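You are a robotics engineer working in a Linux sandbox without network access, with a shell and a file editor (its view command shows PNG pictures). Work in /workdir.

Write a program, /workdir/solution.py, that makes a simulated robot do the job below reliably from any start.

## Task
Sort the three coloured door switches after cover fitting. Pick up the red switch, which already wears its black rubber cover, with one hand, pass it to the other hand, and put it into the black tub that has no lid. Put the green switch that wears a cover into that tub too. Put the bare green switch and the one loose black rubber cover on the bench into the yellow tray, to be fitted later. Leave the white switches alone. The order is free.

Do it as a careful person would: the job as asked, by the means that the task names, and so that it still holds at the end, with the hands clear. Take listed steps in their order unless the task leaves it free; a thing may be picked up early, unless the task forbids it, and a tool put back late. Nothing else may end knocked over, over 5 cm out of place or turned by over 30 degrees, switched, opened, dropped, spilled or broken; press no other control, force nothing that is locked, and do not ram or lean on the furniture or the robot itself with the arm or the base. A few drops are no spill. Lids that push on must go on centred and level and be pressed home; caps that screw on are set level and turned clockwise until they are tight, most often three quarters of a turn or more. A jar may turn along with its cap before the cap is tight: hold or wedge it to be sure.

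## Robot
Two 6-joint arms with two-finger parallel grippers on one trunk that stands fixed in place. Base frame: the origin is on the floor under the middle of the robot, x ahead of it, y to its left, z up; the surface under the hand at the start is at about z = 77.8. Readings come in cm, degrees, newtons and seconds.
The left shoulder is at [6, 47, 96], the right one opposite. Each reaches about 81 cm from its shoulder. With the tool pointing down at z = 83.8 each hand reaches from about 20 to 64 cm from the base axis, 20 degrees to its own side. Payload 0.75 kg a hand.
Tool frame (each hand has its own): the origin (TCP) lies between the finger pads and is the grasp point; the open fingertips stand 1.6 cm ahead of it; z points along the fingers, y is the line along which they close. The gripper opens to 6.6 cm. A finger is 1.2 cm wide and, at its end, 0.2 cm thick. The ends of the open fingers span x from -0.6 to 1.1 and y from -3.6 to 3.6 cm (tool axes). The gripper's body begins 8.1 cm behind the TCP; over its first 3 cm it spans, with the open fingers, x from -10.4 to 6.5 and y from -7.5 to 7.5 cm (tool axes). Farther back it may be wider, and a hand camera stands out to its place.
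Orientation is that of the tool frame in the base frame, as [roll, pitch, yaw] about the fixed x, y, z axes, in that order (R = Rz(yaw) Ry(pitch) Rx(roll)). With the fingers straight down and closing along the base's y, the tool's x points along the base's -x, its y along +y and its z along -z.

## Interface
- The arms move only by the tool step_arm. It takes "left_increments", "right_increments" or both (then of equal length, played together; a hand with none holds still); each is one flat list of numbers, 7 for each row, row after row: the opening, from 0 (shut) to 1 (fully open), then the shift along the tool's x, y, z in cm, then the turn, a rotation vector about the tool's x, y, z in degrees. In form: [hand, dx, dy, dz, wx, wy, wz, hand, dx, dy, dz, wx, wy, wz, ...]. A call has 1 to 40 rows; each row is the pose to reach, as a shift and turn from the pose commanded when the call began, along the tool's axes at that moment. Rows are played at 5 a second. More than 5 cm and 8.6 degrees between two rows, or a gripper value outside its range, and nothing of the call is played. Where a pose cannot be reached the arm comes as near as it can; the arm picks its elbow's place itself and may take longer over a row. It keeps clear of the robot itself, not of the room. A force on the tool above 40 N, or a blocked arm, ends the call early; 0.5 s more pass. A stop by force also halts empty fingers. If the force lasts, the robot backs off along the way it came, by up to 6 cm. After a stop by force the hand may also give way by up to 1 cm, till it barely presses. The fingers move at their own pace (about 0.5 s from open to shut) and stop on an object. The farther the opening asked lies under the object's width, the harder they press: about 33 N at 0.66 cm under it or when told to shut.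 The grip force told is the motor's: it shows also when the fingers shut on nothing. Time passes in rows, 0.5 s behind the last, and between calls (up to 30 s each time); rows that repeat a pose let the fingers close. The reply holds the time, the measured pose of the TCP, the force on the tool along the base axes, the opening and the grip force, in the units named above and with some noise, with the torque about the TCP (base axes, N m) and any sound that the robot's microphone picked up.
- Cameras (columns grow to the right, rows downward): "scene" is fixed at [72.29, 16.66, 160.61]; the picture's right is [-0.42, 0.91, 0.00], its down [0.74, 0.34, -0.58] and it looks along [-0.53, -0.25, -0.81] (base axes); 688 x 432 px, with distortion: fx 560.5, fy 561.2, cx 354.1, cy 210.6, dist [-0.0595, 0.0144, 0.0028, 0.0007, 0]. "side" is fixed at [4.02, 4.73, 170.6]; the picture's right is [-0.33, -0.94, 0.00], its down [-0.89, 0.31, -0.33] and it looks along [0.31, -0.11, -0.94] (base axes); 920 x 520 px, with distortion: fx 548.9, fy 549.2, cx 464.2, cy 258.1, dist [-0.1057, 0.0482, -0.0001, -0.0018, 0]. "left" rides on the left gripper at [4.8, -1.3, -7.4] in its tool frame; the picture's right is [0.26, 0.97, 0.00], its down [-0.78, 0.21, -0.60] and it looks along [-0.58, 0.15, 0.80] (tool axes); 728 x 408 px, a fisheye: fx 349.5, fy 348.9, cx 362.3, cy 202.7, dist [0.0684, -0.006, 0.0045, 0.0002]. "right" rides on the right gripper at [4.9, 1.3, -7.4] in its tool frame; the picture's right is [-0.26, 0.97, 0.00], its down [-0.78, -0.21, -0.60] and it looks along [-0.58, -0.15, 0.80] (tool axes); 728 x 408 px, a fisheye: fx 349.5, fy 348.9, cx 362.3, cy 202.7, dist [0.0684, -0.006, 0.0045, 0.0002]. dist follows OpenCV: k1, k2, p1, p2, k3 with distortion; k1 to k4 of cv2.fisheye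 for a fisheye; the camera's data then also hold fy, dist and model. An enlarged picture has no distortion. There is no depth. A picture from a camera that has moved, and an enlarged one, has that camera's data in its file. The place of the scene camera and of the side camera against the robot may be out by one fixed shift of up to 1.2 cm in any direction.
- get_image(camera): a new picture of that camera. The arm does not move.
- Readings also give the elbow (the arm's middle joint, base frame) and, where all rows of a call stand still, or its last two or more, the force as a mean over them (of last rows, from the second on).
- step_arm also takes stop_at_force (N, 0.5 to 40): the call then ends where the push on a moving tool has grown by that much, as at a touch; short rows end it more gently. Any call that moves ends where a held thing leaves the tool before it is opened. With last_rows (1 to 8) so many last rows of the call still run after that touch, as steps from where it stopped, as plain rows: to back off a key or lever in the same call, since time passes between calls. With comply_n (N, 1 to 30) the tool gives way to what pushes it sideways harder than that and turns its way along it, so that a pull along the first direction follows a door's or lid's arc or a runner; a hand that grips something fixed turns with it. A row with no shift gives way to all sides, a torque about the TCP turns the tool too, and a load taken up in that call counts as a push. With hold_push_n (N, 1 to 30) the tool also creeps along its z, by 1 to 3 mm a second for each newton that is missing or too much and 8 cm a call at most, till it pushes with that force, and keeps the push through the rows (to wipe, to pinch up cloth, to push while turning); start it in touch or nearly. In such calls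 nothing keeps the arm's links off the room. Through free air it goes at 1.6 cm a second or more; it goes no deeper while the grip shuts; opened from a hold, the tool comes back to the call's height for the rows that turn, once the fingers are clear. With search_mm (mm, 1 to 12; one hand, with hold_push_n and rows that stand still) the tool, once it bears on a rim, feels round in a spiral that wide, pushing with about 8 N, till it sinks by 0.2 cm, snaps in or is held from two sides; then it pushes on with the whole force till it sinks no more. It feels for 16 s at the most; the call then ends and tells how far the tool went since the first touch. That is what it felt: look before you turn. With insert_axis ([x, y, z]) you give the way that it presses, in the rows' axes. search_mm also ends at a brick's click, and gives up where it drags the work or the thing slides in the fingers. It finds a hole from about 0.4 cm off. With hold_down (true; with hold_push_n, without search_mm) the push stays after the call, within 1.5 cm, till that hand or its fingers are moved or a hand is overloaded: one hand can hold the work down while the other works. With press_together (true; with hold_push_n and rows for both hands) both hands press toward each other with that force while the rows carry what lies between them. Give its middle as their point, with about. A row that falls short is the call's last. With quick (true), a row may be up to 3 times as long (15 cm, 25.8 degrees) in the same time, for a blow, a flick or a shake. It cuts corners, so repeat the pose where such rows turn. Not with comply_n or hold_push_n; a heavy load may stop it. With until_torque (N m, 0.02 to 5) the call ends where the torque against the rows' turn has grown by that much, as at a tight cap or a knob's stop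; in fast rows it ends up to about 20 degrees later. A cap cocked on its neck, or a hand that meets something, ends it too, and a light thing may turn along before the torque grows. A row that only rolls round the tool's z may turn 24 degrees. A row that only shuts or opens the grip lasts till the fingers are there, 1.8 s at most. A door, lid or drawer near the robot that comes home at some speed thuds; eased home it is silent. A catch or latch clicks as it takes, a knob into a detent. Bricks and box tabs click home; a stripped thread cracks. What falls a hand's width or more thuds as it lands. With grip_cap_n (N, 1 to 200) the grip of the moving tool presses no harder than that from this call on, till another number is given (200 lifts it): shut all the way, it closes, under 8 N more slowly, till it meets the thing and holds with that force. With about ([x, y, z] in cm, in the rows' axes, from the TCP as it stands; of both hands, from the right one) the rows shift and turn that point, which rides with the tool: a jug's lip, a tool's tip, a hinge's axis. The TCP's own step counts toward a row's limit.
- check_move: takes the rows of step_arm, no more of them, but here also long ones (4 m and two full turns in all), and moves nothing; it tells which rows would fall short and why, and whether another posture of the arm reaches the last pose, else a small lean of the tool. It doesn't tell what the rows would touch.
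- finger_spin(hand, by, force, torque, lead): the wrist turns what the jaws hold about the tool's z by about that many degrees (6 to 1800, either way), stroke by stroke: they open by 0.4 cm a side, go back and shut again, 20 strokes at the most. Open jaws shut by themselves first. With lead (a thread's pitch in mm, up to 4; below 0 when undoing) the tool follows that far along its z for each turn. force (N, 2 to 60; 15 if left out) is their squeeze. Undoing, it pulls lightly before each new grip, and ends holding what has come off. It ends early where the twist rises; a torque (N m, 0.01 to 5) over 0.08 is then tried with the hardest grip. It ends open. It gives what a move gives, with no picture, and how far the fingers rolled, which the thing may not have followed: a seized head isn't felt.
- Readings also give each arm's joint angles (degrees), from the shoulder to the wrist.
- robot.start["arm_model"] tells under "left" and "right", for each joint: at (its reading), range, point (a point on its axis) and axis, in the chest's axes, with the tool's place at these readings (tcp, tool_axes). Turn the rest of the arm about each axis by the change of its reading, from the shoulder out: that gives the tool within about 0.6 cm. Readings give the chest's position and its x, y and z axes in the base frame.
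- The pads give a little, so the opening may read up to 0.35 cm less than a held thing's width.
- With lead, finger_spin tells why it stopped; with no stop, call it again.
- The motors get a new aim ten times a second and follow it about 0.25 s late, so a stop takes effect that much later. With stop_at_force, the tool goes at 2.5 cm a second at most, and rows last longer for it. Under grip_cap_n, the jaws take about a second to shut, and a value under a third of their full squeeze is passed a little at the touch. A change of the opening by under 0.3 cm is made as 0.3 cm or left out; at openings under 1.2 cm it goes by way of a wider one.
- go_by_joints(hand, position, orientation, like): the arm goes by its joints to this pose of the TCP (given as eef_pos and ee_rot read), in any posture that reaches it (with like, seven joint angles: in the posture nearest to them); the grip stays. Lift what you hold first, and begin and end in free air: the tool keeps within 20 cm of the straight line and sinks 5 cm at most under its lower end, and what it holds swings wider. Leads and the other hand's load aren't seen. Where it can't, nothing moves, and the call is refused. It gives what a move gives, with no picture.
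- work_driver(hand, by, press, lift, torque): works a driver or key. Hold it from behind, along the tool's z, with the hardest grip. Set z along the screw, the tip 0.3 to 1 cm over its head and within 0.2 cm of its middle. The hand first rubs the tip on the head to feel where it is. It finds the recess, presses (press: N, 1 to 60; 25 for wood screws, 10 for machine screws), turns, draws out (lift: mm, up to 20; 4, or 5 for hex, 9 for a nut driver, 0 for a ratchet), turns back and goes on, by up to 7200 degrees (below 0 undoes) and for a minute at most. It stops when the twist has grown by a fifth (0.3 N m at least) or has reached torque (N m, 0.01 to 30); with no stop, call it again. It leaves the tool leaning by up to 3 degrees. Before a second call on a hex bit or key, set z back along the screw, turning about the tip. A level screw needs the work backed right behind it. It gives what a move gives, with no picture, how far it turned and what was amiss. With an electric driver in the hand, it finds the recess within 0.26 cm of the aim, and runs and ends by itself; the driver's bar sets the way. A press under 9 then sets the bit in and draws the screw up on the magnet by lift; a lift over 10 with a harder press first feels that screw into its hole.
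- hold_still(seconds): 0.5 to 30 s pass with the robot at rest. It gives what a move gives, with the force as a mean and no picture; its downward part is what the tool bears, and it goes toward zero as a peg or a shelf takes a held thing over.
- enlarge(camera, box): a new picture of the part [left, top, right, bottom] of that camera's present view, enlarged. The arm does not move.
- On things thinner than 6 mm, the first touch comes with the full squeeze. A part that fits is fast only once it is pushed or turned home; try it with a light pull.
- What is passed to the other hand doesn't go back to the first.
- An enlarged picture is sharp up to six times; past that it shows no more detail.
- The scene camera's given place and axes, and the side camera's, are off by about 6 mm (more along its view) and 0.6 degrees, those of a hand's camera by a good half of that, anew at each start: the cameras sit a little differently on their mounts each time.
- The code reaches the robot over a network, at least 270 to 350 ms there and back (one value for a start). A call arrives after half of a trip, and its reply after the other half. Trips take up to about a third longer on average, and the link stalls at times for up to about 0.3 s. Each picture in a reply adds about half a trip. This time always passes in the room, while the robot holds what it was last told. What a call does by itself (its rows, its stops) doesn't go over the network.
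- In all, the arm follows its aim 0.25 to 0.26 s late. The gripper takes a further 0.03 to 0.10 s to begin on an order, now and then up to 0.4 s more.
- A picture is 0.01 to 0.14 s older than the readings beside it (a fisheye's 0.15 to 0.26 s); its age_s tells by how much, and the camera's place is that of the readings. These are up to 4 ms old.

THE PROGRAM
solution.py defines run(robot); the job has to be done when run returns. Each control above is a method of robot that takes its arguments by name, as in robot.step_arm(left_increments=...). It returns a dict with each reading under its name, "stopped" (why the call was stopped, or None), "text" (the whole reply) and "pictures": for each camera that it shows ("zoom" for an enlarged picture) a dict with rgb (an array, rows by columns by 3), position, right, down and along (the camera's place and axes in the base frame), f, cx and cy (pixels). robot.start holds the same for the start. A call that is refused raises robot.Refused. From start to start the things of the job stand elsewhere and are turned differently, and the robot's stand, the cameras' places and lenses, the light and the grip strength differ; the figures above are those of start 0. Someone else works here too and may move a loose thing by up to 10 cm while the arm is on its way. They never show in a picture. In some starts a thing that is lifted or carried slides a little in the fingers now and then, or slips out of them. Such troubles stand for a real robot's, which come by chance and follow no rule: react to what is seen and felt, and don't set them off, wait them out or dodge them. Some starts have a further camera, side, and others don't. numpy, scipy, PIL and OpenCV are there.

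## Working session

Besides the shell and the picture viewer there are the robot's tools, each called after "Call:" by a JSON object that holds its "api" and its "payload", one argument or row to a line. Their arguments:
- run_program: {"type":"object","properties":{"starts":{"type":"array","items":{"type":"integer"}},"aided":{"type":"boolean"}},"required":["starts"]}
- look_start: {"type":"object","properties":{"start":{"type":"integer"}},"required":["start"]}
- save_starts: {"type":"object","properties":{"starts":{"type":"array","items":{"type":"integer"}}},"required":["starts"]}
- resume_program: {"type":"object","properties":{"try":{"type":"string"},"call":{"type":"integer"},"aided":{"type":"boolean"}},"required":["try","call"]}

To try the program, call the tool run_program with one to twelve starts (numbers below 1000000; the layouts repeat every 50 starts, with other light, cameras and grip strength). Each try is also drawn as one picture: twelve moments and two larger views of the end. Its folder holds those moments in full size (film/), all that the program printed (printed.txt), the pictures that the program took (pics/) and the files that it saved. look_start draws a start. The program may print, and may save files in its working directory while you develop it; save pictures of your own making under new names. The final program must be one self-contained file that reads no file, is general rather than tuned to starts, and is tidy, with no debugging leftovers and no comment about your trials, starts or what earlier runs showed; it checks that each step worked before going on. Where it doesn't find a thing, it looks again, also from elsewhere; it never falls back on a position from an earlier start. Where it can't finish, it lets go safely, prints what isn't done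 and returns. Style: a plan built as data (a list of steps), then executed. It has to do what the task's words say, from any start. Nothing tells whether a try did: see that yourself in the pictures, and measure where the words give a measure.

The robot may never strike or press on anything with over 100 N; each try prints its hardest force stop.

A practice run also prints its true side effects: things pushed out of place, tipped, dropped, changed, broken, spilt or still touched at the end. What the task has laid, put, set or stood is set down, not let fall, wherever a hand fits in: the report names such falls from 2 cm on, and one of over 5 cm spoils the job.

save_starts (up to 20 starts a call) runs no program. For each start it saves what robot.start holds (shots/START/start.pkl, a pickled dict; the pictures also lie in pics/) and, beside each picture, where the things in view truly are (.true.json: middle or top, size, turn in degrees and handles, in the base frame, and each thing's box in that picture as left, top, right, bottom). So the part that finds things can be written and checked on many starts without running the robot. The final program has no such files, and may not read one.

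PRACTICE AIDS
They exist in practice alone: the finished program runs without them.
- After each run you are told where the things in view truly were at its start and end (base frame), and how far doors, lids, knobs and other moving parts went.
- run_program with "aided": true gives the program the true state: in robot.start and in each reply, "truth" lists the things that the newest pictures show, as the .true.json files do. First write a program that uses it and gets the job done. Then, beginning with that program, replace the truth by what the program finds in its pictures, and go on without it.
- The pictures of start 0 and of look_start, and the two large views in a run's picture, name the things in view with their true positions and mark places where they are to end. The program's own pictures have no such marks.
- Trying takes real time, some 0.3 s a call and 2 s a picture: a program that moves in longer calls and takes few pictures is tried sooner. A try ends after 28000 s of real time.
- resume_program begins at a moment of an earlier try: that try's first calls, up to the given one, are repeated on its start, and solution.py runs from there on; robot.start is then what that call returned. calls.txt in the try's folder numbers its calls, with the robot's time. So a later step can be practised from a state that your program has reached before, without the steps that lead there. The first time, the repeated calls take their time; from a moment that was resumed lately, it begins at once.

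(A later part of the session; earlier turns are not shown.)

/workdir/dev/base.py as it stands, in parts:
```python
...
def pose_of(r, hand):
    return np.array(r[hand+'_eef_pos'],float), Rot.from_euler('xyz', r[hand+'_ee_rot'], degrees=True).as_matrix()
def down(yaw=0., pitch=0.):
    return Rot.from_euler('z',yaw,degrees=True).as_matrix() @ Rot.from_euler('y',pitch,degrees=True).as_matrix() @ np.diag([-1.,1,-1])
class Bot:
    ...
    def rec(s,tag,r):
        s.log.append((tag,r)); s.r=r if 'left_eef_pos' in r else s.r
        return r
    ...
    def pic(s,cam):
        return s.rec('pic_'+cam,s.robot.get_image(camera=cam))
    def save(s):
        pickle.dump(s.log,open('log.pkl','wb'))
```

Call:
{"api": "run_program", "payload": {
  "starts": [0],
  "aided": true
}}

```text
start 0: the program ran to its end; ended at 31 s after 28 calls; force stops 0; side effects: none; picture: runs/003_start0/film.png
truly, at the start (base frame, cm): red master switch middle [36.1, -23.4, 78.9], turned -90.0 degrees; upper black tub middle [45.5, -4.1, 81.1], turned -90.0 degrees; green master switch middle [45.1, -21.4, 78.9], turned -90.0 degrees; green master switch middle [31.2, 5.6, 78.6], turned -90.0 degrees; yellow rework tray middle [32.0, 19.4, 80.0], turned 5.0 degrees; rubber cover middle [30.0, -4.4, 78.6], turned -90.0 degrees; switch plunger middle [29.3, 7.0, 78.7], slid to 0.0 (shut 0.0, open 0.8); cover's boot middle [30.0, -3.0, 79.6], slid to 0.0 (shut 0.0, open 0.4); cover's boot middle [33.4, -22.0, 78.9], slid to 0.0 (shut 0.0, open 0.4); rubber cover middle [34.4, -23.4, 78.9], turned -90.0 degrees; rubber cover middle [43.4, -21.4, 78.9], turned -90.0 degrees
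truly, at the end (base frame, cm): red master switch middle [36.1, -23.4, 78.9], turned -90.0 degrees; upper black tub middle [45.5, -4.1, 81.1], turned -90.0 degrees; green master switch middle [45.1, -21.4, 78.9], turned -90.0 degrees; green master switch middle [31.2, 5.6, 78.6], turned -90.0 degrees; yellow rework tray middle [32.0, 19.4, 80.0], turned 5.0 degrees; rubber cover middle [30.0, -4.4, 78.6], turned -90.0 degrees; switch plunger middle [29.3, 7.0, 78.7], slid to 0.0 (shut 0.0, open 0.8); rubber cover middle [34.4, -23.4, 78.9], turned -90.0 degrees; cover's boot middle [33.4, -22.0, 78.9], slid to 0.0 (shut 0.0, open 0.4); cover's boot middle [30.0, -3.0, 79.6], slid to 0.0 (shut 0.0, open 0.4); cover's boot middle [42.4, -20.0, 78.9], slid to 0.0 (shut 0.0, open 0.4); rubber cover middle [43.4, -21.4, 78.9], turned -90.0 degrees; bare door switch middle [58.3, -32.1, 78.8], turned 70.0 degrees; switch plunger middle [56.5, -37.6, 78.9], slid to 0.0 (shut 0.0, open 0.8); bare door switch middle [59.9, -33.7, 80.8], turned 90.0 degrees; switch plunger middle [53.5, -41.3, 78.6], slid to 0.01 (shut 0.0, open 0.8)
truly, parts that move: switch plunger slides from 0 (shut) to 8 (open) mm: 0 at the start, 0 to 0.1 on the way, 0.1 at the end; cover's boot slides from 0 (shut) to 4 (open) mm: 0 at the start, 0 to 0 on the way, 0 at the end
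name': 'rubber cover', 'centre': [34.4, -23.4, 78.9], 'size': [5.0, 2.2, 1.5], 'yaw': -90.0, 'tilt': 90, 'foot_top_z': [77.8, 80.0]}, {'name': 'rubber cover', 'centre': [43.4, -21.4, 78.9], 'size': [5.0, 2.2, 1.5], 'yaw': -90.0, 'tilt': 90, 'foot_top_z': [77.8, 80.0]}]
t=1.9 right to [ 36.  -23.4 100. ] err [-0.13  0.14 -0.22] rot [-0.1  0.4  0. ] F [7.1, 7.5, 3.1] w 6.59 stop None pics []
t=2.9 right to [ 36.  -23.4 100. ] err [ 0.03  0.03 -0.24] rot [0.  0.3 0. ] F [10.5, 8.7, 4.2] w 6.59 stop None pics []
t=5.0 right to [ 36.  -23.4  92. ] err [ 0.2  -0.09  1.23] rot [ 0.7 -1.   0. ] F [1.0, 1.7, 5.9] w 6.59 stop None pics []
t=6.1 right to [ 36.  -23.4  92. ] err [ 0.17 -0.17 -0.17] rot [ 0.1 -0.2  0. ] F [-0.1, -0.6, 5.3] w 6.59 stop None pics []
t=7.9 right to [ 36.  -23.4  86. ] err [0.07 0.17 0.15] rot [-0.1  0.1  0.1] F [2.0, 0.6, 5.9] w 6.59 stop None pics []
t=9.1 right to [ 36.  -23.4  86. ] err [-0.05  0.07 -0.16] rot [-0.1  0.1  0.1] F [2.7, 1.5, 6.5] w 6.59 stop None pics []
taken dict_keys(['stopped', 'text', 'taken', 'truth', 'pictures'])
2.84 times; it has an f, cx and cy of its own dict_keys(['stopped', 'text', '2.84 times; it has an f, cx and cy of its own', 'truth', 'pictures']) {'position': array([ 31.17, -22.07,  93.22]), 'right': array([ 0.2542,  0.9672, -0.0029]), 'down': array([ 0.7774, -0.2026,  0.5955]), 'along': array([ 0.5753, -0.1536, -0.8033]), 'f': 991.7, 'cx': 354.8, 'cy': 657.7, 'age_s': 0.188, 'rgb': (728, 728, 3)}
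t=11.9 left to [ 31.    5.6 100. ] err [-0.19 -0.01  0.95] rot [-0.4 -0.2 -0.1] F [-1.9, 1.3, 4.2] w 6.59 stop None pics []
t=13.0 left to [ 31.    5.6 100. ] err [0.01 0.04 0.02] rot [-0.5 -0.3 -0.1] F [1.0, -3.5, 7.0] w 6.59 stop None pics []
t=15.3 left to [31.   5.6 92. ] err [ 0.13 -0.14  0.09] rot [0.1 0.1 0.2] F [1.4, -2.6, 6.1] w 6.59 stop None pics []
t=16.5 left to [31.   5.6 92. ] err [ 0.02  0.03 -0.32] rot [0.4 0.3 0.2] F [2.8, -5.6, 6.0] w 6.59 stop None pics []
t=18.4 left to [31.   5.6 86. ] err [ 0.05 -0.07  0.35] rot [-0.3 -0.1 -0.2] F [2.2, -3.0, 6.1] w 6.59 stop None pics []
t=19.5 left to [31.   5.6 86. ] err [-0.02  0.02 -0.2 ] rot [-0.1  0.  -0.2] F [-2.0, 3.5, 3.9] w 6.59 stop None pics []
t=23.1 left to [ 31.    5.6 100. ] err [ 0.05  0.05 -2.48] rot [2.3 1.4 0.3] F [1.3, 0.3, -7.9] w 6.59 stop None pics []
t=25.1 right to [ 36.  -23.4 100. ] err [-0.23 -0.04 -1.33] rot [-1.2  1.4 -0.1] F [0.1, 0.7, -8.0] w 6.59 stop None pics []
grip left 0.5 3.29 0.2 None
grip left 0.0 0.0 25.8 None
```

```bash
cd /workdir; ls -R runs/003_start0 | head -60; cat runs/003_start0/calls.txt | cut -c1-200 | head -8; python3 - <<'E'
import pickle, cv2, numpy as np
L=pickle.load(open('/workdir/runs/003_start0/log.pkl','rb'))
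ims=[];zs=[]
for tag,r in L:
    if tag.startswith('pic'):
        for c,p in r['pictures'].items(): ims.append(p['rgb'][...,::-1])
    if tag=='zoom': zs.append(cv2.resize(r['pictures']['zoom']['rgb'][...,::-1],(728,728)))
cv2.imwrite('/workdir/view/a.png',np.vstack([np.hstack(ims[i*2:i*2+2]) for i in range(4)]))
cv2.imwrite('/workdir/view/b.png',np.vstack([np.hstack(zs[i*2:i*2+2]) for i in range(2)]))
E
```

```text
runs/003_start0:
calls.txt
film
film.png
log.pkl
pics
printed.txt
solution.py

runs/003_start0/film:
00_0s.png
01_6s.png
02_6s.png
03_12s.png
04_12s.png
05_17s.png
06_17s.png
07_23s.png
08_23s.png
09_29s.png
10_29s.png
11_31s.png

runs/003_start0/pics:
000_left.json
000_left.png
000_right.json
000_right.png
000_scene.json
000_scene.png
000_side.json
000_side.png
003_right.json
003_right.png
007_right.json
007_right.png
010_right.json
010_right.png
011_zoom.json
011_zoom.png
015_left.json
015_left.png
018_left.json
018_left.png
022_left.json
022_left.png
023_zoom.json
023_zoom.png
024_zoom.json
024_zoom.png
029_left.json
029_left.png
032_left.json
032_left.png
033_zoom.json
033_zoom.png
1 1.9 s step_arm
2 2.9 s step_arm
3 3.3 s get_image
4 5.0 s step_arm
5 6.1 s step_arm
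6 6.5 s get_image
7 7.9 s step_arm
8 9.1 s step_arm
```

View /workdir/view/a.png

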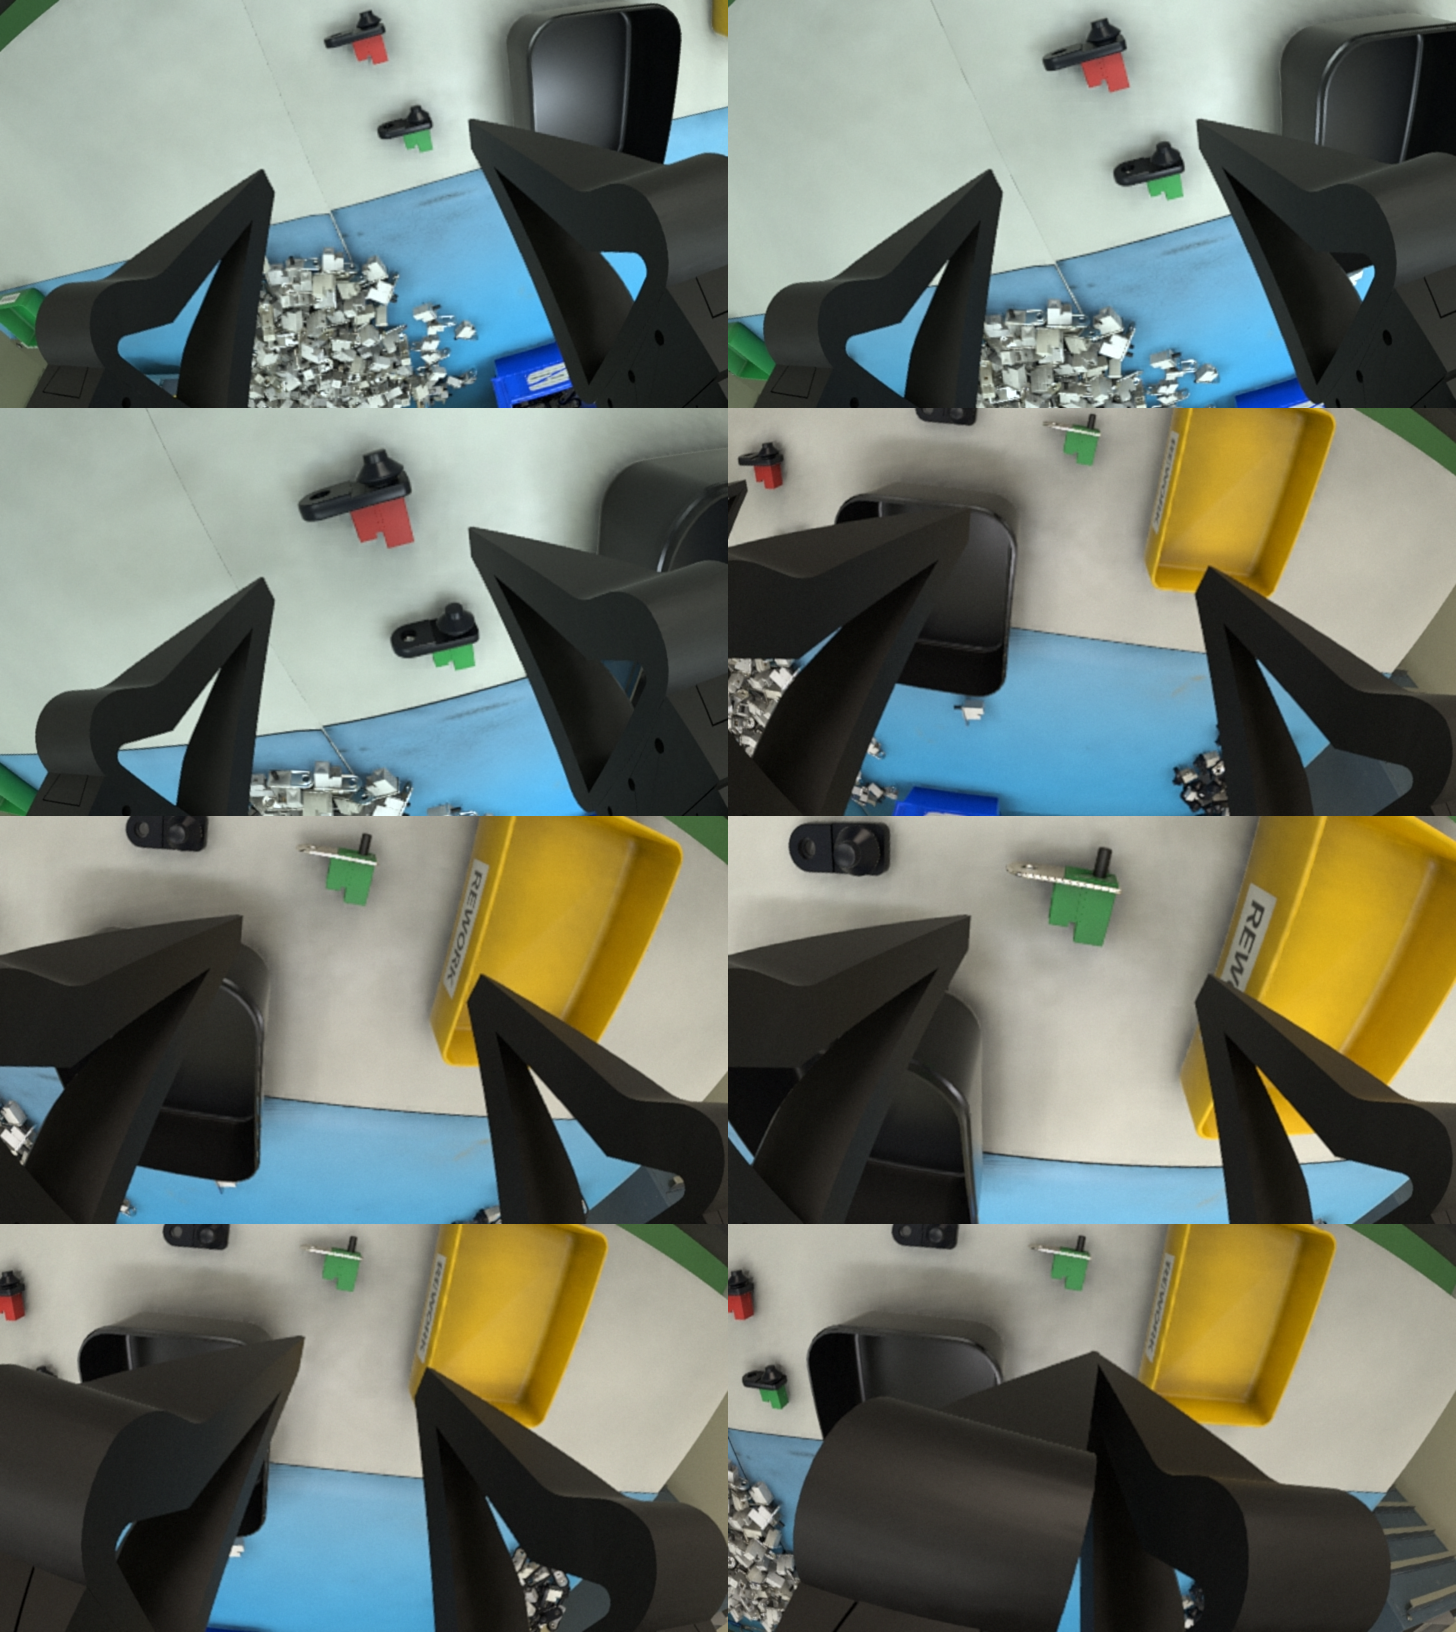

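View /workdir/view/b.png

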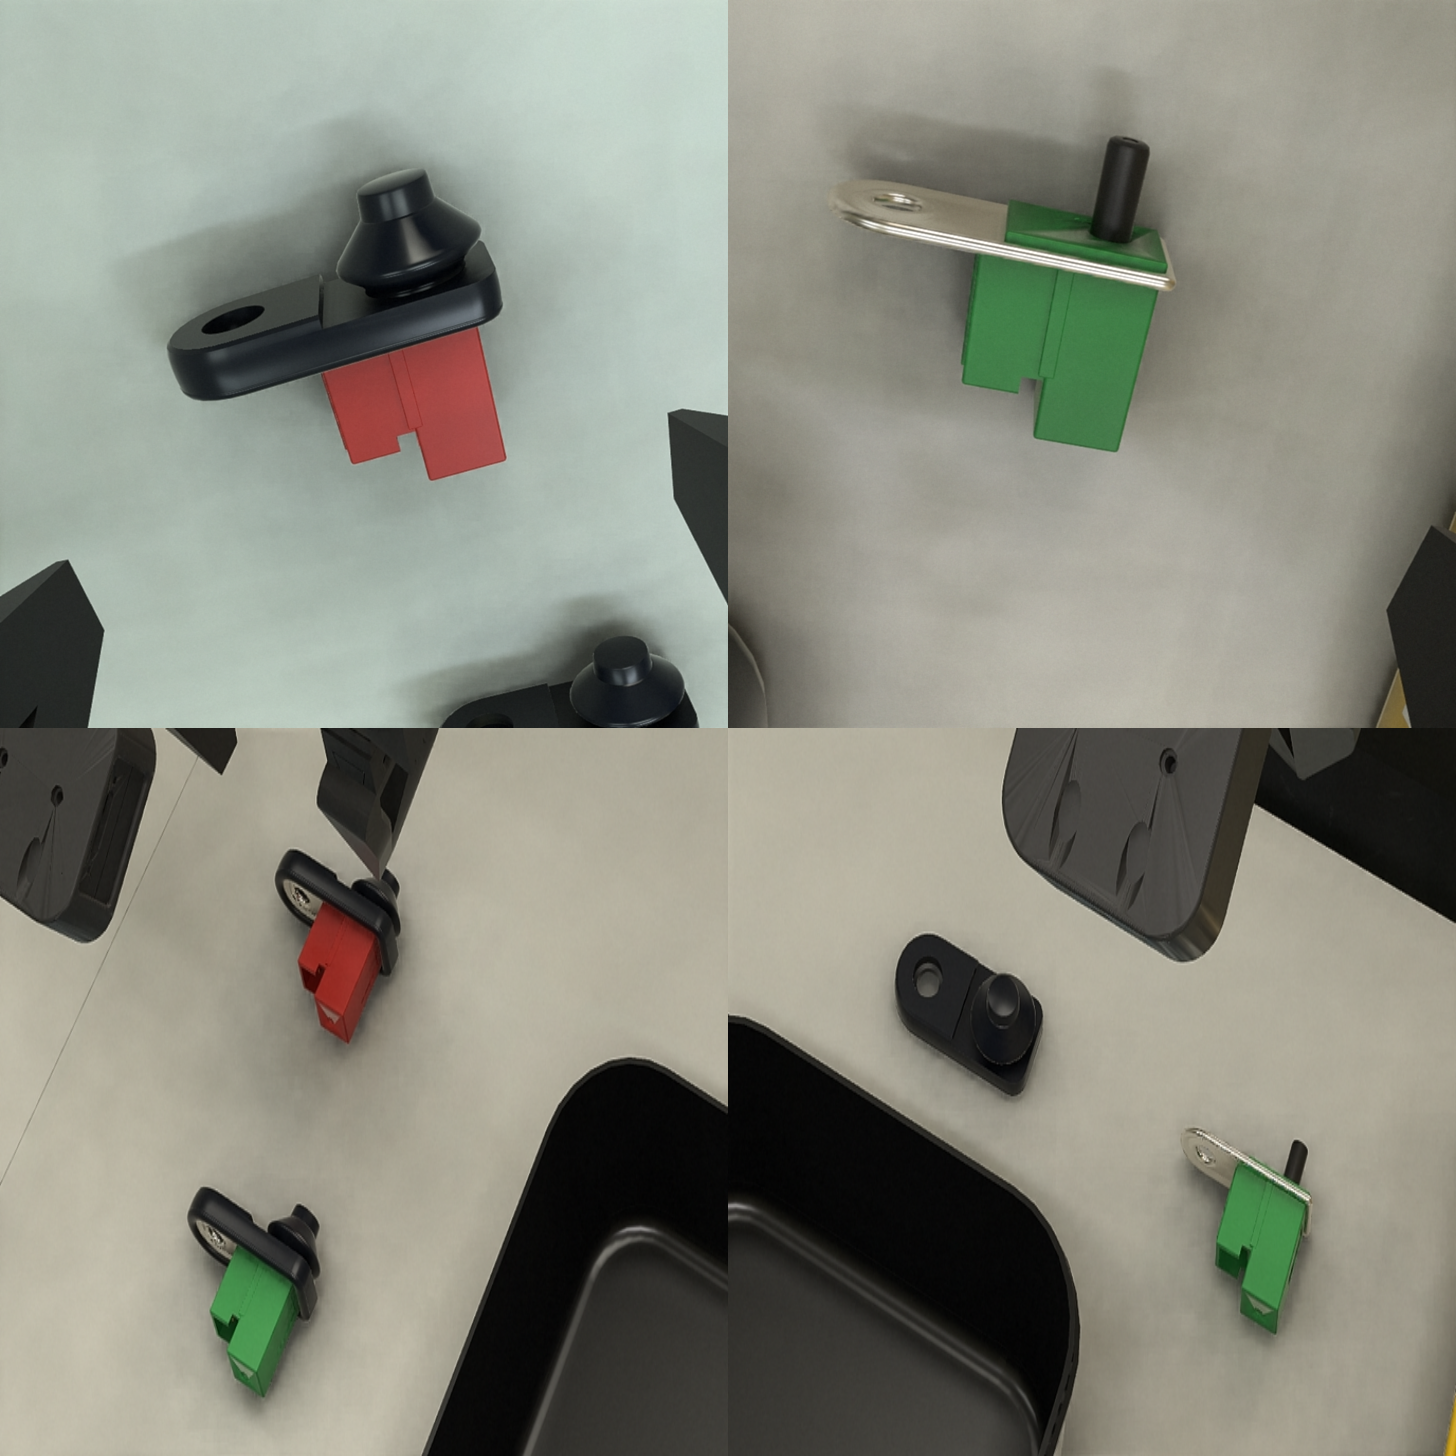

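View /workdir/runs/003_start0/film.png

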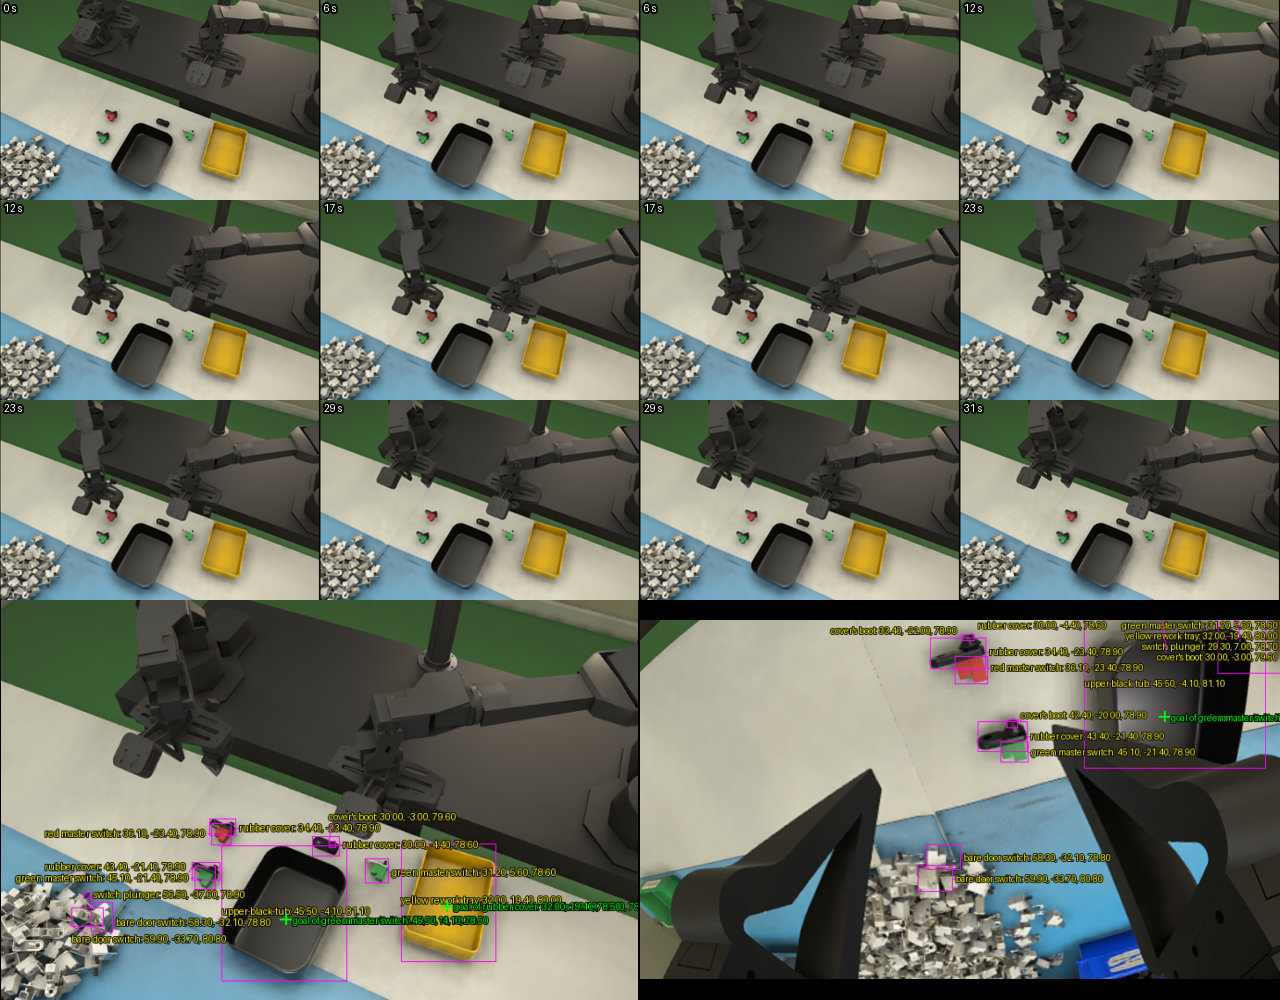

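```bash
cd /workdir; cat >> dev/base.py <<'E'

class Kin:
    J=[0,1,3,4,5,6]
    def __init__(s,start,hand):
        m=start['arm_model'][hand]; c=np.array(start['chest position'])
        s.q0=np.array(m['at'])[s.J]; s.pt=np.array(m['point'])[s.J]+c
        s.ax=np.array(m['axis'])[s.J]; s.ax/=np.linalg.norm(s.ax,axis=1)[:,None]
        s.p0=np.array(m['tcp'])+c; s.R0=Rot.from_matrix(np.array(m['tool_axes']).T).as_matrix()
        s.rng=np.array(m['range'])[s.J]
    def fk(s,q):
        R=np.eye(3); t=np.zeros(3); axs=[]; pts=[]
        for a,p,d in zip(s.ax,s.pt,np.radians(q-s.q0)):
            axs.append(R@a); pts.append(R@p+t)
            Ri=Rot.from_rotvec(a*d).as_matrix()
            t=t+R@(p-Ri@p); R=R@Ri
        P=R@s.p0+t; axs=np.array(axs)
        Jm=np.vstack([np.cross(axs,P-np.array(pts)).T,axs.T])
        return P,R@s.R0,Jm
    def ik(s,p,R,q):
        q=np.array(q,float)
        for _ in range(60):
            P,Rq,Jm=s.fk(q)
            e=np.r_[p-P,20*Rot.from_matrix(R@Rq.T).as_rotvec()]
            if np.linalg.norm(e)<1e-3: break
            Jm=Jm*np.r_[1,1,1,20,20,20][:,None]
            dq=np.degrees(np.linalg.solve(Jm.T@Jm+1e-2*np.eye(6),Jm.T@e))
            q=q+dq*min(1,15/np.abs(dq).max())
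        return q,np.linalg.norm(e)
E
cat dev/base.py > solution.py; cat >> solution.py <<'E'
def run(robot):
    b=Bot(robot); b.rec('start',robot.start)
    rng=np.random.default_rng(0)
    cmd={h:pose_of(robot.start,h) for h in ('left','right')}
    data=[]
    def go(h,p,R,hold=0,step=3.):
        p0,R0=cmd[h]
        d=R0.T@(np.array(p,float)-p0); w=np.degrees(Rot.from_matrix(R0.T@R).as_rotvec())
        n=int(max(1,np.ceil(np.linalg.norm(d)/step),np.ceil(np.linalg.norm(w)/6)))
        out=[]
        for i in list(range(1,n+1))+[n]*hold: out+=[1.]+list(d*i/n)+list(w*i/n)
        r=robot.step_arm(**{h+'_increments':[float(x) for x in out]})
        cmd[h]=(np.array(p,float),R); b.r=r
        data.append((h,cmd[h],n,hold,{k:v for k,v in r.items() if k!='truth'}))
        if r['stopped']: print(r['stopped'])
        return r
    try:
        print(robot.check_move(right_increments=[1,0,0,5,0,0,0, 1,-60,0,5,0,0,0])['text'])
        go('left',[30,30,105],down())
        for h,c in (('right',[36,-22,95]),('left',[34,10,95])):
            for i in range(14):
                p=np.array(c)+rng.uniform(-1,1,3)*[6,6,5]; yaw=rng.uniform(-60,60) if i>5 else 0; pit=rng.uniform(-5,25) if i>9 else 0
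                go(h,p,down(yaw,pit))
                go(h,p,down(yaw,pit),hold=2)
                b.pic(h)
                for k in range(4):
                    p=p+rng.normal(size=3)*0.6
                    go(h,p,down(yaw,pit),hold=1)
            go(h,[30,30 if h=='left' else -35,105],down())
        b.pic('scene'); b.pic('side')
    finally:
        b.save(); pickle.dump(data,open('data.pkl','wb'))
E
```

```text
(no output)
```

Call:
{"api": "run_program", "payload": {
  "starts": [0,7],
  "aided": true
}}

```text
start 0: the program ran to its end; ended at 276 s after 202 calls; force stops 0; side effects: none; picture: runs/004_start0/film.png
truly, at the start (base frame, cm): red master switch middle [36.1, -23.4, 78.9], turned -90.0 degrees; upper black tub middle [45.5, -4.1, 81.1], turned -90.0 degrees; green master switch middle [45.1, -21.4, 78.9], turned -90.0 degrees; green master switch middle [31.2, 5.6, 78.6], turned -90.0 degrees; yellow rework tray middle [32.0, 19.4, 80.0], turned 5.0 degrees; rubber cover middle [30.0, -4.4, 78.6], turned -90.0 degrees; switch plunger middle [29.3, 7.0, 78.7], slid to 0.0 (shut 0.0, open 0.8); cover's boot middle [30.0, -3.0, 79.6], slid to 0.0 (shut 0.0, open 0.4); cover's boot middle [33.4, -22.0, 78.9], slid to 0.0 (shut 0.0, open 0.4); rubber cover middle [34.4, -23.4, 78.9], turned -90.0 degrees; rubber cover middle [43.4, -21.4, 78.9], turned -90.0 degrees
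truly, at the end (base frame, cm): red master switch middle [36.1, -23.4, 78.9], turned -90.0 degrees; upper black tub middle [45.5, -4.1, 81.1], turned -90.0 degrees; green master switch middle [45.1, -21.4, 78.9], turned -90.0 degrees; green master switch middle [31.2, 5.6, 78.6], turned -90.0 degrees; yellow rework tray middle [32.0, 19.4, 80.0], turned 5.0 degrees; rubber cover middle [30.0, -4.4, 78.6], turned -90.0 degrees; rubber cover middle [34.4, -23.4, 78.9], turned -90.0 degrees; cover's boot middle [33.4, -22.0, 78.9], slid to 0.0 (shut 0.0, open 0.4); rubber cover middle [43.4, -21.4, 78.9], turned -90.0 degrees; cover's boot middle [42.4, -20.0, 78.9], slid to 0.0 (shut 0.0, open 0.4); switch plunger middle [29.3, 7.0, 78.7], slid to 0.0 (shut 0.0, open 0.8); bare door switch middle [55.4, -41.8, 79.8], turned -52.0 degrees; switch plunger middle [56.5, -37.6, 78.9], slid to 0.0 (shut 0.0, open 0.8); bare door switch middle [58.7, -36.7, 78.8], turned 75.0 degrees; bare door switch middle [57.5, -40.1, 78.8], turned 169.0 degrees; bare door switch middle [59.9, -33.7, 80.8], turned 90.0 degrees
truly, parts that move: switch plunger slides from 0 (shut) to 8 (open) mm: 0 at the start, 0 to 0.1 on the way, 0 at the end; cover's boot slides from 0 (shut) to 4 (open) mm: 0 at the start, 0 to 0 on the way, 0 at the end
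right hand would fall short: row 2 (row 2: the arm is stretched; short by 41.6 cm and 0.0 degrees; no clear posture reaches the last pose from here)

start 7: the program ran to its end; ended at 253 s after 202 calls; force stops 0; side effects: none; picture: runs/004_start7/film.png
truly, at the start (base frame, cm): red master switch middle [36.1, -18.4, 78.9], turned -90.0 degrees; upper black tub middle [45.5, 0.9, 81.1], turned -90.0 degrees; green master switch middle [45.1, -16.4, 78.9], turned -90.0 degrees; green master switch middle [31.2, 10.6, 78.6], turned -90.0 degrees; yellow rework tray middle [41.3, 31.3, 80.0], turned -66.0 degrees; rubber cover middle [30.0, 0.6, 78.6], turned -90.0 degrees; switch plunger middle [29.3, 12.0, 78.7], slid to 0.0 (shut 0.0, open 0.8); cover's boot middle [33.4, -17.0, 78.9], slid to 0.0 (shut 0.0, open 0.4); rubber cover middle [34.4, -18.4, 78.9], turned -90.0 degrees; cover's boot middle [30.0, 2.0, 79.6], slid to 0.0 (shut 0.0, open 0.4); cover's boot middle [42.4, -15.0, 78.9], slid to 0.0 (shut 0.0, open 0.4); rubber cover middle [43.4, -16.4, 78.9], turned -90.0 degrees; bare door switch middle [58.3, -27.1, 78.8], turned 70.0 degrees; bare door switch middle [61.2, -24.7, 78.8], turned -75.0 degrees; bare door switch middle [59.9, -28.7, 80.8], turned 90.0 degrees; bare door switch middle [63.1, -23.3, 79.6], turned 132.0 degrees
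truly, at the end (base frame, cm): red master switch middle [36.1, -18.4, 78.9], turned -90.0 degrees; upper black tub middle [45.5, 0.9, 81.1], turned -90.0 degrees; green master switch middle [45.1, -16.4, 78.9], turned -90.0 degrees; green master switch middle [31.2, 10.6, 78.6], turned -90.0 degrees; yellow rework tray middle [41.3, 31.3, 80.0], turned -66.0 degrees; rubber cover middle [30.0, 0.6, 78.6], turned -90.0 degrees; rubber cover middle [34.4, -18.4, 78.9], turned -90.0 degrees; switch plunger middle [29.3, 12.0, 78.7], slid to 0.0 (shut 0.0, open 0.8); cover's boot middle [33.4, -17.0, 78.9], slid to 0.0 (shut 0.0, open 0.4); rubber cover middle [43.4, -16.4, 78.9], turned -90.0 degrees; cover's boot middle [42.4, -15.0, 78.9], slid to 0.0 (shut 0.0, open 0.4); bare door switch middle [55.4, -36.8, 79.8], turned -52.0 degrees; switch plunger middle [56.5, -32.6, 78.9], slid to 0.0 (shut 0.0, open 0.8); cover's boot middle [30.0, 2.0, 79.6], slid to 0.0 (shut 0.0, open 0.4); bare door switch middle [57.5, -35.1, 78.8], turned 169.0 degrees; bare door switch middle [58.7, -31.7, 78.8], turned 75.0 degrees
truly, parts that move: switch plunger slides from 0 (shut) to 8 (open) mm: 0 at the start, 0 to 0.1 on the way, 0 at the end; cover's boot slides from 0 (shut) to 4 (open) mm: 0 at the start, 0 to 0 on the way, 0 at the end
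right hand would fall short: row 2 (row 2: the arm is stretched; short by 45.0 cm and 0.0 degrees; no clear posture reaches the last pose from here)
```

```bash
cd /workdir; cat > dev/lag.py <<'E'
import sys; sys.path.insert(0,'dev')
from base import *
np.set_printoptions(precision=2,suppress=True,linewidth=200)
for run in sys.argv[1:]:
    L=pickle.load(open(f'runs/{run}/log.pkl','rb')); D=pickle.load(open(f'runs/{run}/data.pkl','rb'))
    st=L[0][1]; K={h:Kin(st,h) for h in ('left','right')}
    prev={h:np.array(st[h+'_joint angles'])[Kin.J] for h in K}
    for i,(h,(p,R),n,hold,r) in enumerate(D):
        q=np.array(r[h+'_joint angles'])[Kin.J]
        qc,e=K[h].ik(p,R,q)
        P,Rm=pose_of(r,h); Pf,_,_=K[h].fk(q)
        if i<32 or 160<i: print(h[0],n,hold,'moved',q-prev[h],'lag',qc-q,'err',P-p,'fk',np.linalg.norm(P-Pf).round(2),'F',r[h+'_ft_force'])
        prev[h]=q
E
python3 dev/lag.py 004_start0
```

```text
l 8 0 moved [-25.5 -29.8  43.2   0.4 -13.2 -25.4] lag [ 0.21 -0.89  0.24 -0.37 -0.22  0.17] err [ 0.11 -0.1  -0.33] fk 0.01 F [12.2, -8.6, 4.9]
r 8 0 moved [-14.6   5.3  33.    0.1 -39.1 -14.8] lag [-0.07  0.47  1.09 -0.07 -1.22  0.15] err [0.13 0.19 0.82] fk 0.04 F [1.6, 1.5, 6.1]
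r 1 2 moved [ 0.   0.1  0.1  0.  -0.2  0. ] lag [-0.07  0.37  0.99 -0.07 -1.02  0.15] err [0.12 0.18 0.74] fk 0.06 F [0.3, 1.7, 5.8]
r 1 1 moved [-0.6  0.   0.7  0.2 -0.5 -0.7] lag [ 0.08 -0.03  0.41 -0.27 -0.24  0.41] err [0.07 0.15 0.2 ] fk 0.06 F [4.8, 5.0, 4.3]
r 1 1 moved [ 0.   1.3 -1.1  0.1 -0.1  0. ] lag [ 0.11  0.64 -0.47 -0.37 -0.13  0.44] err [-0.25 -0.1   0.26] fk 0.04 F [-11.7, -7.1, 0.4]
r 1 1 moved [ 0.   0.   1.3  0.  -0.7  0. ] lag [ 0.3  -0.77  0.26 -0.37 -0.04  0.63] err [ 0.08 -0.06 -0.38] fk 0.04 F [10.0, 8.0, -0.5]
r 1 1 moved [ 1.  -0.9  3.4  0.  -2.1  0.8] lag [ 0.36 -1.2   0.41 -0.37 -0.16  0.88] err [ 0.08 -0.09 -0.6 ] fk 0.04 F [13.4, 8.4, -1.8]
r 4 0 moved [12.4 -1.6 -9.3 -0.2 11.1 13. ] lag [ 0.39 -0.96 -0.79 -0.17  0.59  0.32] err [-0.06 -0.31 -1.11] fk 0.09 F [-0.1, -0.2, -8.1]
r 1 2 moved [ 0.1  0.  -0.2  0.   0.2  0.1] lag [ 0.29 -0.96 -0.59 -0.17  0.39  0.22] err [-0.03 -0.25 -0.97] fk 0.03 F [1.0, -0.8, -7.7]
r 1 1 moved [ 0.4  0.  -1.5  0.   0.3  0.4] lag [ 0.22  0.21 -0.56 -0.17  0.39  0.15] err [-0.03 -0.19 -0.12] fk 0.03 F [-6.6, -8.8, -4.9]
r 1 1 moved [-0.9  0.  -0.8  0.   0.5 -0.9] lag [-0.14  0.54 -0.65 -0.17  0.45 -0.21] err [-0.23 -0.02  0.11] fk 0.06 F [-9.8, -8.9, -4.4]
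r 1 1 moved [-0.4  0.9 -0.5  0.  -0.1 -0.4] lag [-0.25  0.63 -0.65 -0.17  0.06 -0.32] err [-0.39 -0.06  0.18] fk 0.06 F [-10.4, -10.5, -2.3]
r 1 1 moved [ 0.   0.   0.4 -0.1 -0.1  0. ] lag [ 0.06 -0.48  0.25 -0.07 -0.03 -0.01] err [ 0.07  0.06 -0.2 ] fk 0.03 F [7.6, 7.5, 3.0]
r 3 0 moved [-10.8   1.3   4.2   0.1  -6.6 -10.9] lag [-0.11  0.86  0.23 -0.17 -0.24 -0.08] err [0.01 0.16 0.75] fk 0.04 F [1.5, 1.6, 6.7]
r 1 2 moved [-0.2  0.1  0.   0.  -0.1 -0.1] lag [ 0.09  0.76  0.23 -0.17 -0.14  0.02] err [0.05 0.09 0.66] fk 0.07 F [0.3, 1.6, 5.4]
r 1 1 moved [-0.1  0.4 -0.4  0.   0.3 -0.2] lag [ 0.07  0.77 -0.42 -0.17  0.2   0.1 ] err [-0.12 -0.08  0.33] fk 0.03 F [-12.3, -8.6, -2.7]
r 1 1 moved [0.  0.  0.  0.  0.5 0. ] lag [ 0.31 -0.21  0.02 -0.17  0.23  0.34] err [ 0.12 -0.08 -0.15] fk 0.05 F [-0.3, -0.9, -2.5]
r 1 1 moved [-1.3  0.  -1.3  0.   1.8 -1.3] lag [-0.01 -0.36 -0.34 -0.17  0.24  0.02] err [-0.18 -0.02 -0.44] fk 0.05 F [-7.9, -3.6, -6.4]
r 1 1 moved [-0.1  0.5 -2.5  0.   1.  -0.1] lag [-0.02  0.67 -0.38 -0.17  0.26  0.01] err [-0.16 -0.    0.27] fk 0.06 F [-13.3, -7.5, -3.0]
r 2 0 moved [-2.8 -0.3 -2.9  0.1  5.2 -2.7] lag [ 0.19 -1.36 -0.42 -0.28  0.32  0.13] err [-0.09 -0.1  -1.21] fk 0.04 F [-0.2, -0.4, -8.9]
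r 1 2 moved [ 0.   0.  -0.1  0.   0.1  0. ] lag [ 0.19 -1.36 -0.32 -0.28  0.22  0.13] err [-0.05 -0.09 -1.1 ] fk 0.03 F [0.0, 0.3, -9.0]
r 1 1 moved [-0.1  0.3 -3.4  0.   1.2 -0.1] lag [ 0.42  0.69 -0.71 -0.28  0.46  0.35] err [-0.1  -0.24  0.17] fk 0.08 F [-12.9, -8.6, -5.5]
r 1 1 moved [0.5 0.  0.2 0.  0.3 0.5] lag [ 0.45 -0.62  0.21 -0.28  0.36  0.38] err [ 0.3  -0.04 -0.34] fk 0.04 F [10.4, 5.4, 1.3]
r 1 1 moved [ 0.9 -0.2  0.8  0.   0.   0.8] lag [ 0.41 -1.49  0.42 -0.28  0.42  0.44] err [ 0.35  0.02 -0.85] fk 0.06 F [15.9, 9.5, -0.8]
r 1 1 moved [-0.7 -0.1  0.6  0.  -0.3 -0.6] lag [-0.04 -1.28  0.44 -0.28 -0.02 -0.1 ] err [ 0.06  0.22 -0.72] fk 0.06 F [13.5, 8.9, 2.1]
r 3 0 moved [  3.6  -5.1  18.7  -0.1 -13.6   3.5] lag [ 0.47 -1.28  0.71 -0.17 -0.29  0.5 ] err [ 0.23 -0.06 -0.51] fk 0.09 F [12.6, 8.4, -1.1]
r 1 2 moved [ 0.1 -0.1  0.3  0.  -0.2  0. ] lag [ 0.37 -1.18  0.41 -0.17 -0.09  0.5 ] err [ 0.15 -0.08 -0.55] fk 0.05 F [12.2, 7.5, -0.6]
r 1 1 moved [ 0.6 -0.1  0.6  0.  -0.4  0.6] lag [ 0.31 -1.14  0.23 -0.17 -0.05  0.43] err [ 0.07 -0.08 -0.56] fk 0.05 F [12.9, 7.6, -1.7]
r 1 1 moved [ 0.1  0.  -2.5  0.   1.2  0.1] lag [ 0.3   0.6  -0.47 -0.17  0.22  0.43] err [-0.06 -0.2   0.19] fk 0.03 F [-9.7, -8.4, -1.8]
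r 1 1 moved [ 1.3 -0.2  1.1  0.   0.   1.4] lag [ 0.31 -1.29  0.4  -0.17  0.33  0.34] err [ 0.23  0.08 -0.59] fk 0.07 F [12.5, 8.8, -3.5]
r 1 1 moved [-0.7 -0.5 -1.   0.1  2.2 -0.7] lag [-0.04 -1.27 -0.28 -0.27  0.29 -0.01] err [-0.19 -0.02 -0.94] fk 0.02 F [-0.2, -0.2, -9.1]
r 4 0 moved [  2.5  16.5 -30.7   0.   12.6   2.5] lag [ 0.24  0.52 -0.52 -0.27  0.34  0.28] err [-0.02 -0.13  0.16] fk 0.02 F [-12.6, -10.2, -4.3]
l 1 1 moved [ 0.  -1.1  1.1  0.   0.   0. ] lag [ 0.29 -1.71  0.44 -0.07  0.09  0.36] err [ 0.3  -0.03 -1.05] fk 0.06 F [16.5, -15.3, 1.5]
l 1 1 moved [ 0.7 -0.1 -1.7  0.1  1.6  0.9] lag [ 0.43 -0.64 -1.01 -0.02  0.58  0.47] err [ 0.08  0.31 -0.93] fk 0.08 F [-3.9, 4.0, -7.3]
l 1 1 moved [ 0.  -0.1 -4.3  0.   3.1  0. ] lag [ 0.01  0.47 -0.75 -0.07  0.53  0.34] err [-0.12  0.06  0.03] fk 0.05 F [-12.0, 11.6, -6.8]
l 3 0 moved [ 4.9 10.5 -5.5  0.   0.2 -9.9] lag [ 0.09  0.78 -0.62 -0.31  0.44 -0.29] err [-0.09  0.06  0.36] fk 0.04 F [-15.1, 17.6, -4.0]
l 1 2 moved [ 0.1  0.2 -0.2  0.   0.   0. ] lag [-0.01  0.58 -0.42 -0.31  0.44 -0.29] err [-0.09 -0.01  0.28] fk 0.07 F [-12.6, 16.0, -2.2]
l 1 1 moved [-0.4  2.7 -6.1 -0.1  3.5 -0.3] lag [-0.23  0.55 -0.14 -0.34  0.13 -0.33] err [-0.26 -0.24  0.38] fk 0.05 F [-16.0, 19.2, -4.5]
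l 1 1 moved [-0.1  0.4 -1.9  0.   1.5  0. ] lag [-0.33  0.74 -0.54 -0.37  0.35 -0.39] err [-0.36 -0.2   0.4 ] fk 0.03 F [-17.2, 19.1, -4.9]
l 1 1 moved [ 0.  -0.3  4.4  0.  -1.9 -0.2] lag [-0.15 -2.04  0.59 -0.35 -0.2  -0.21] err [-0.17 -0.21 -1.39] fk 0.03 F [18.1, -22.2, 1.5]
l 1 1 moved [ 0.  -1.6  1.6  0.   0.   0. ] lag [-0.19 -1.96  0.42 -0.36 -0.11 -0.25] err [-0.18 -0.2  -1.38] fk 0.03 F [16.3, -22.4, 0.6]
l 8 0 moved [-15.1 -47.7  43.2  -4.5 -11.8  16.7] lag [ 0.01 -1.09  0.54 -0.67  0.08  0.57] err [ 0.16 -0.41 -0.26] fk 0.04 F [9.6, -7.8, 3.5]
```

```bash
cd /workdir; python3 - <<'E'
import sys; sys.path.insert(0,'dev')
from base import *
np.set_printoptions(precision=2,suppress=True,linewidth=200)
ims=[]
for s in range(40):
    d=pickle.load(open(f'/workdir/shots/{s}/start.pkl','rb'))
    h='right'
    P,R=pose_of(d,h); p=d['pictures'][h]
    if s<16: print(s,R.T@(p['position']-P),R.T@p['along'],R.T@p['right'],p['f'],p['cx'],p['cy'],p['model'],p['rgb'].shape,d['right_gripper_width'], d['pictures']['scene']['f'],d['pictures']['scene']['model'])
    if s<16:
        im=d['pictures']['left' if s%2 else 'right']['rgb'][...,::-1].copy()
        im=cv2.resize(im,(480,269)); cv2.putText(im,str(s),(5,25),0,0.9,(0,0,255),2)
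        ims.append(im)
cv2.imwrite(f'/workdir/view/a.png',np.vstack([np.hstack(ims[i*4:i*4+4]) for i in range(4)]))
E
```

```text
0 [ 4.77  1.23 -7.43] [-0.58 -0.15  0.8 ] [-0.26  0.97  0.  ] 349.5 362.3 202.7 fisheye (408, 728, 3) 6.59 560.5 radial
1 [ 4.92  1.24 -7.45] [-0.58 -0.15  0.8 ] [-0.25  0.97 -0.  ] 349.5 362.3 202.7 fisheye (408, 728, 3) 6.6 533.0 radial
2 [ 4.84  1.38 -7.41] [-0.58 -0.15  0.8 ] [-0.26  0.97 -0.  ] 349.5 362.3 202.7 fisheye (408, 728, 3) 6.6 519.0 radial
3 [ 4.92  1.34 -7.45] [-0.58 -0.15  0.8 ] [-0.26  0.97 -0.  ] 349.5 362.3 202.7 fisheye (408, 728, 3) 6.59 483.7 radial
4 [ 4.85  1.17 -7.45] [-0.58 -0.15  0.8 ] [-0.26  0.97 -0.  ] 349.5 362.3 202.7 fisheye (408, 728, 3) 6.6 560.5 radial
5 [ 4.98  1.3  -7.42] [-0.58 -0.15  0.8 ] [-0.26  0.97  0.  ] 349.5 362.3 202.7 fisheye (408, 728, 3) 6.6 493.1 radial
6 [ 4.79  1.34 -7.44] [-0.58 -0.15  0.8 ] [-0.26  0.97 -0.  ] 349.5 362.3 202.7 fisheye (408, 728, 3) 6.6 560.5 radial
7 [ 4.96  1.31 -7.43] [-0.57 -0.16  0.8 ] [-0.26  0.97  0.  ] 349.5 362.3 202.7 fisheye (408, 728, 3) 6.6 560.5 radial
8 [ 4.91  1.39 -7.42] [-0.58 -0.15  0.8 ] [-0.26  0.97  0.  ] 349.5 362.3 202.7 fisheye (408, 728, 3) 6.6 484.0 radial
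9 [ 4.77  1.28 -7.43] [-0.58 -0.15  0.8 ] [-0.26  0.97  0.  ] 349.5 362.3 202.7 fisheye (408, 728, 3) 6.59 501.7 radial
10 [ 4.93  1.21 -7.42] [-0.58 -0.15  0.8 ] [-0.26  0.97  0.  ] 349.5 362.3 202.7 fisheye (408, 728, 3) 6.59 517.6 radial
11 [ 4.78  1.38 -7.43] [-0.57 -0.15  0.8 ] [-0.26  0.97  0.  ] 349.5 362.3 202.7 fisheye (408, 728, 3) 6.6 503.1 radial
12 [ 4.8   1.23 -7.42] [-0.58 -0.15  0.8 ] [-0.26  0.97 -0.  ] 349.5 362.3 202.7 fisheye (408, 728, 3) 6.61 534.0 radial
13 [ 4.94  1.3  -7.44] [-0.58 -0.15  0.8 ] [-0.26  0.97 -0.  ] 349.5 362.3 202.7 fisheye (408, 728, 3) 6.6 501.0 radial
14 [ 4.85  1.36 -7.41] [-0.58 -0.15  0.8 ] [-0.26  0.97 -0.  ] 349.5 362.3 202.7 fisheye (408, 728, 3) 6.6 513.9 radial
15 [ 4.93  1.23 -7.44] [-0.58 -0.15  0.8 ] [-0.26  0.97  0.  ] 349.5 362.3 202.7 fisheye (408, 728, 3) 6.61 508.2 radial
```

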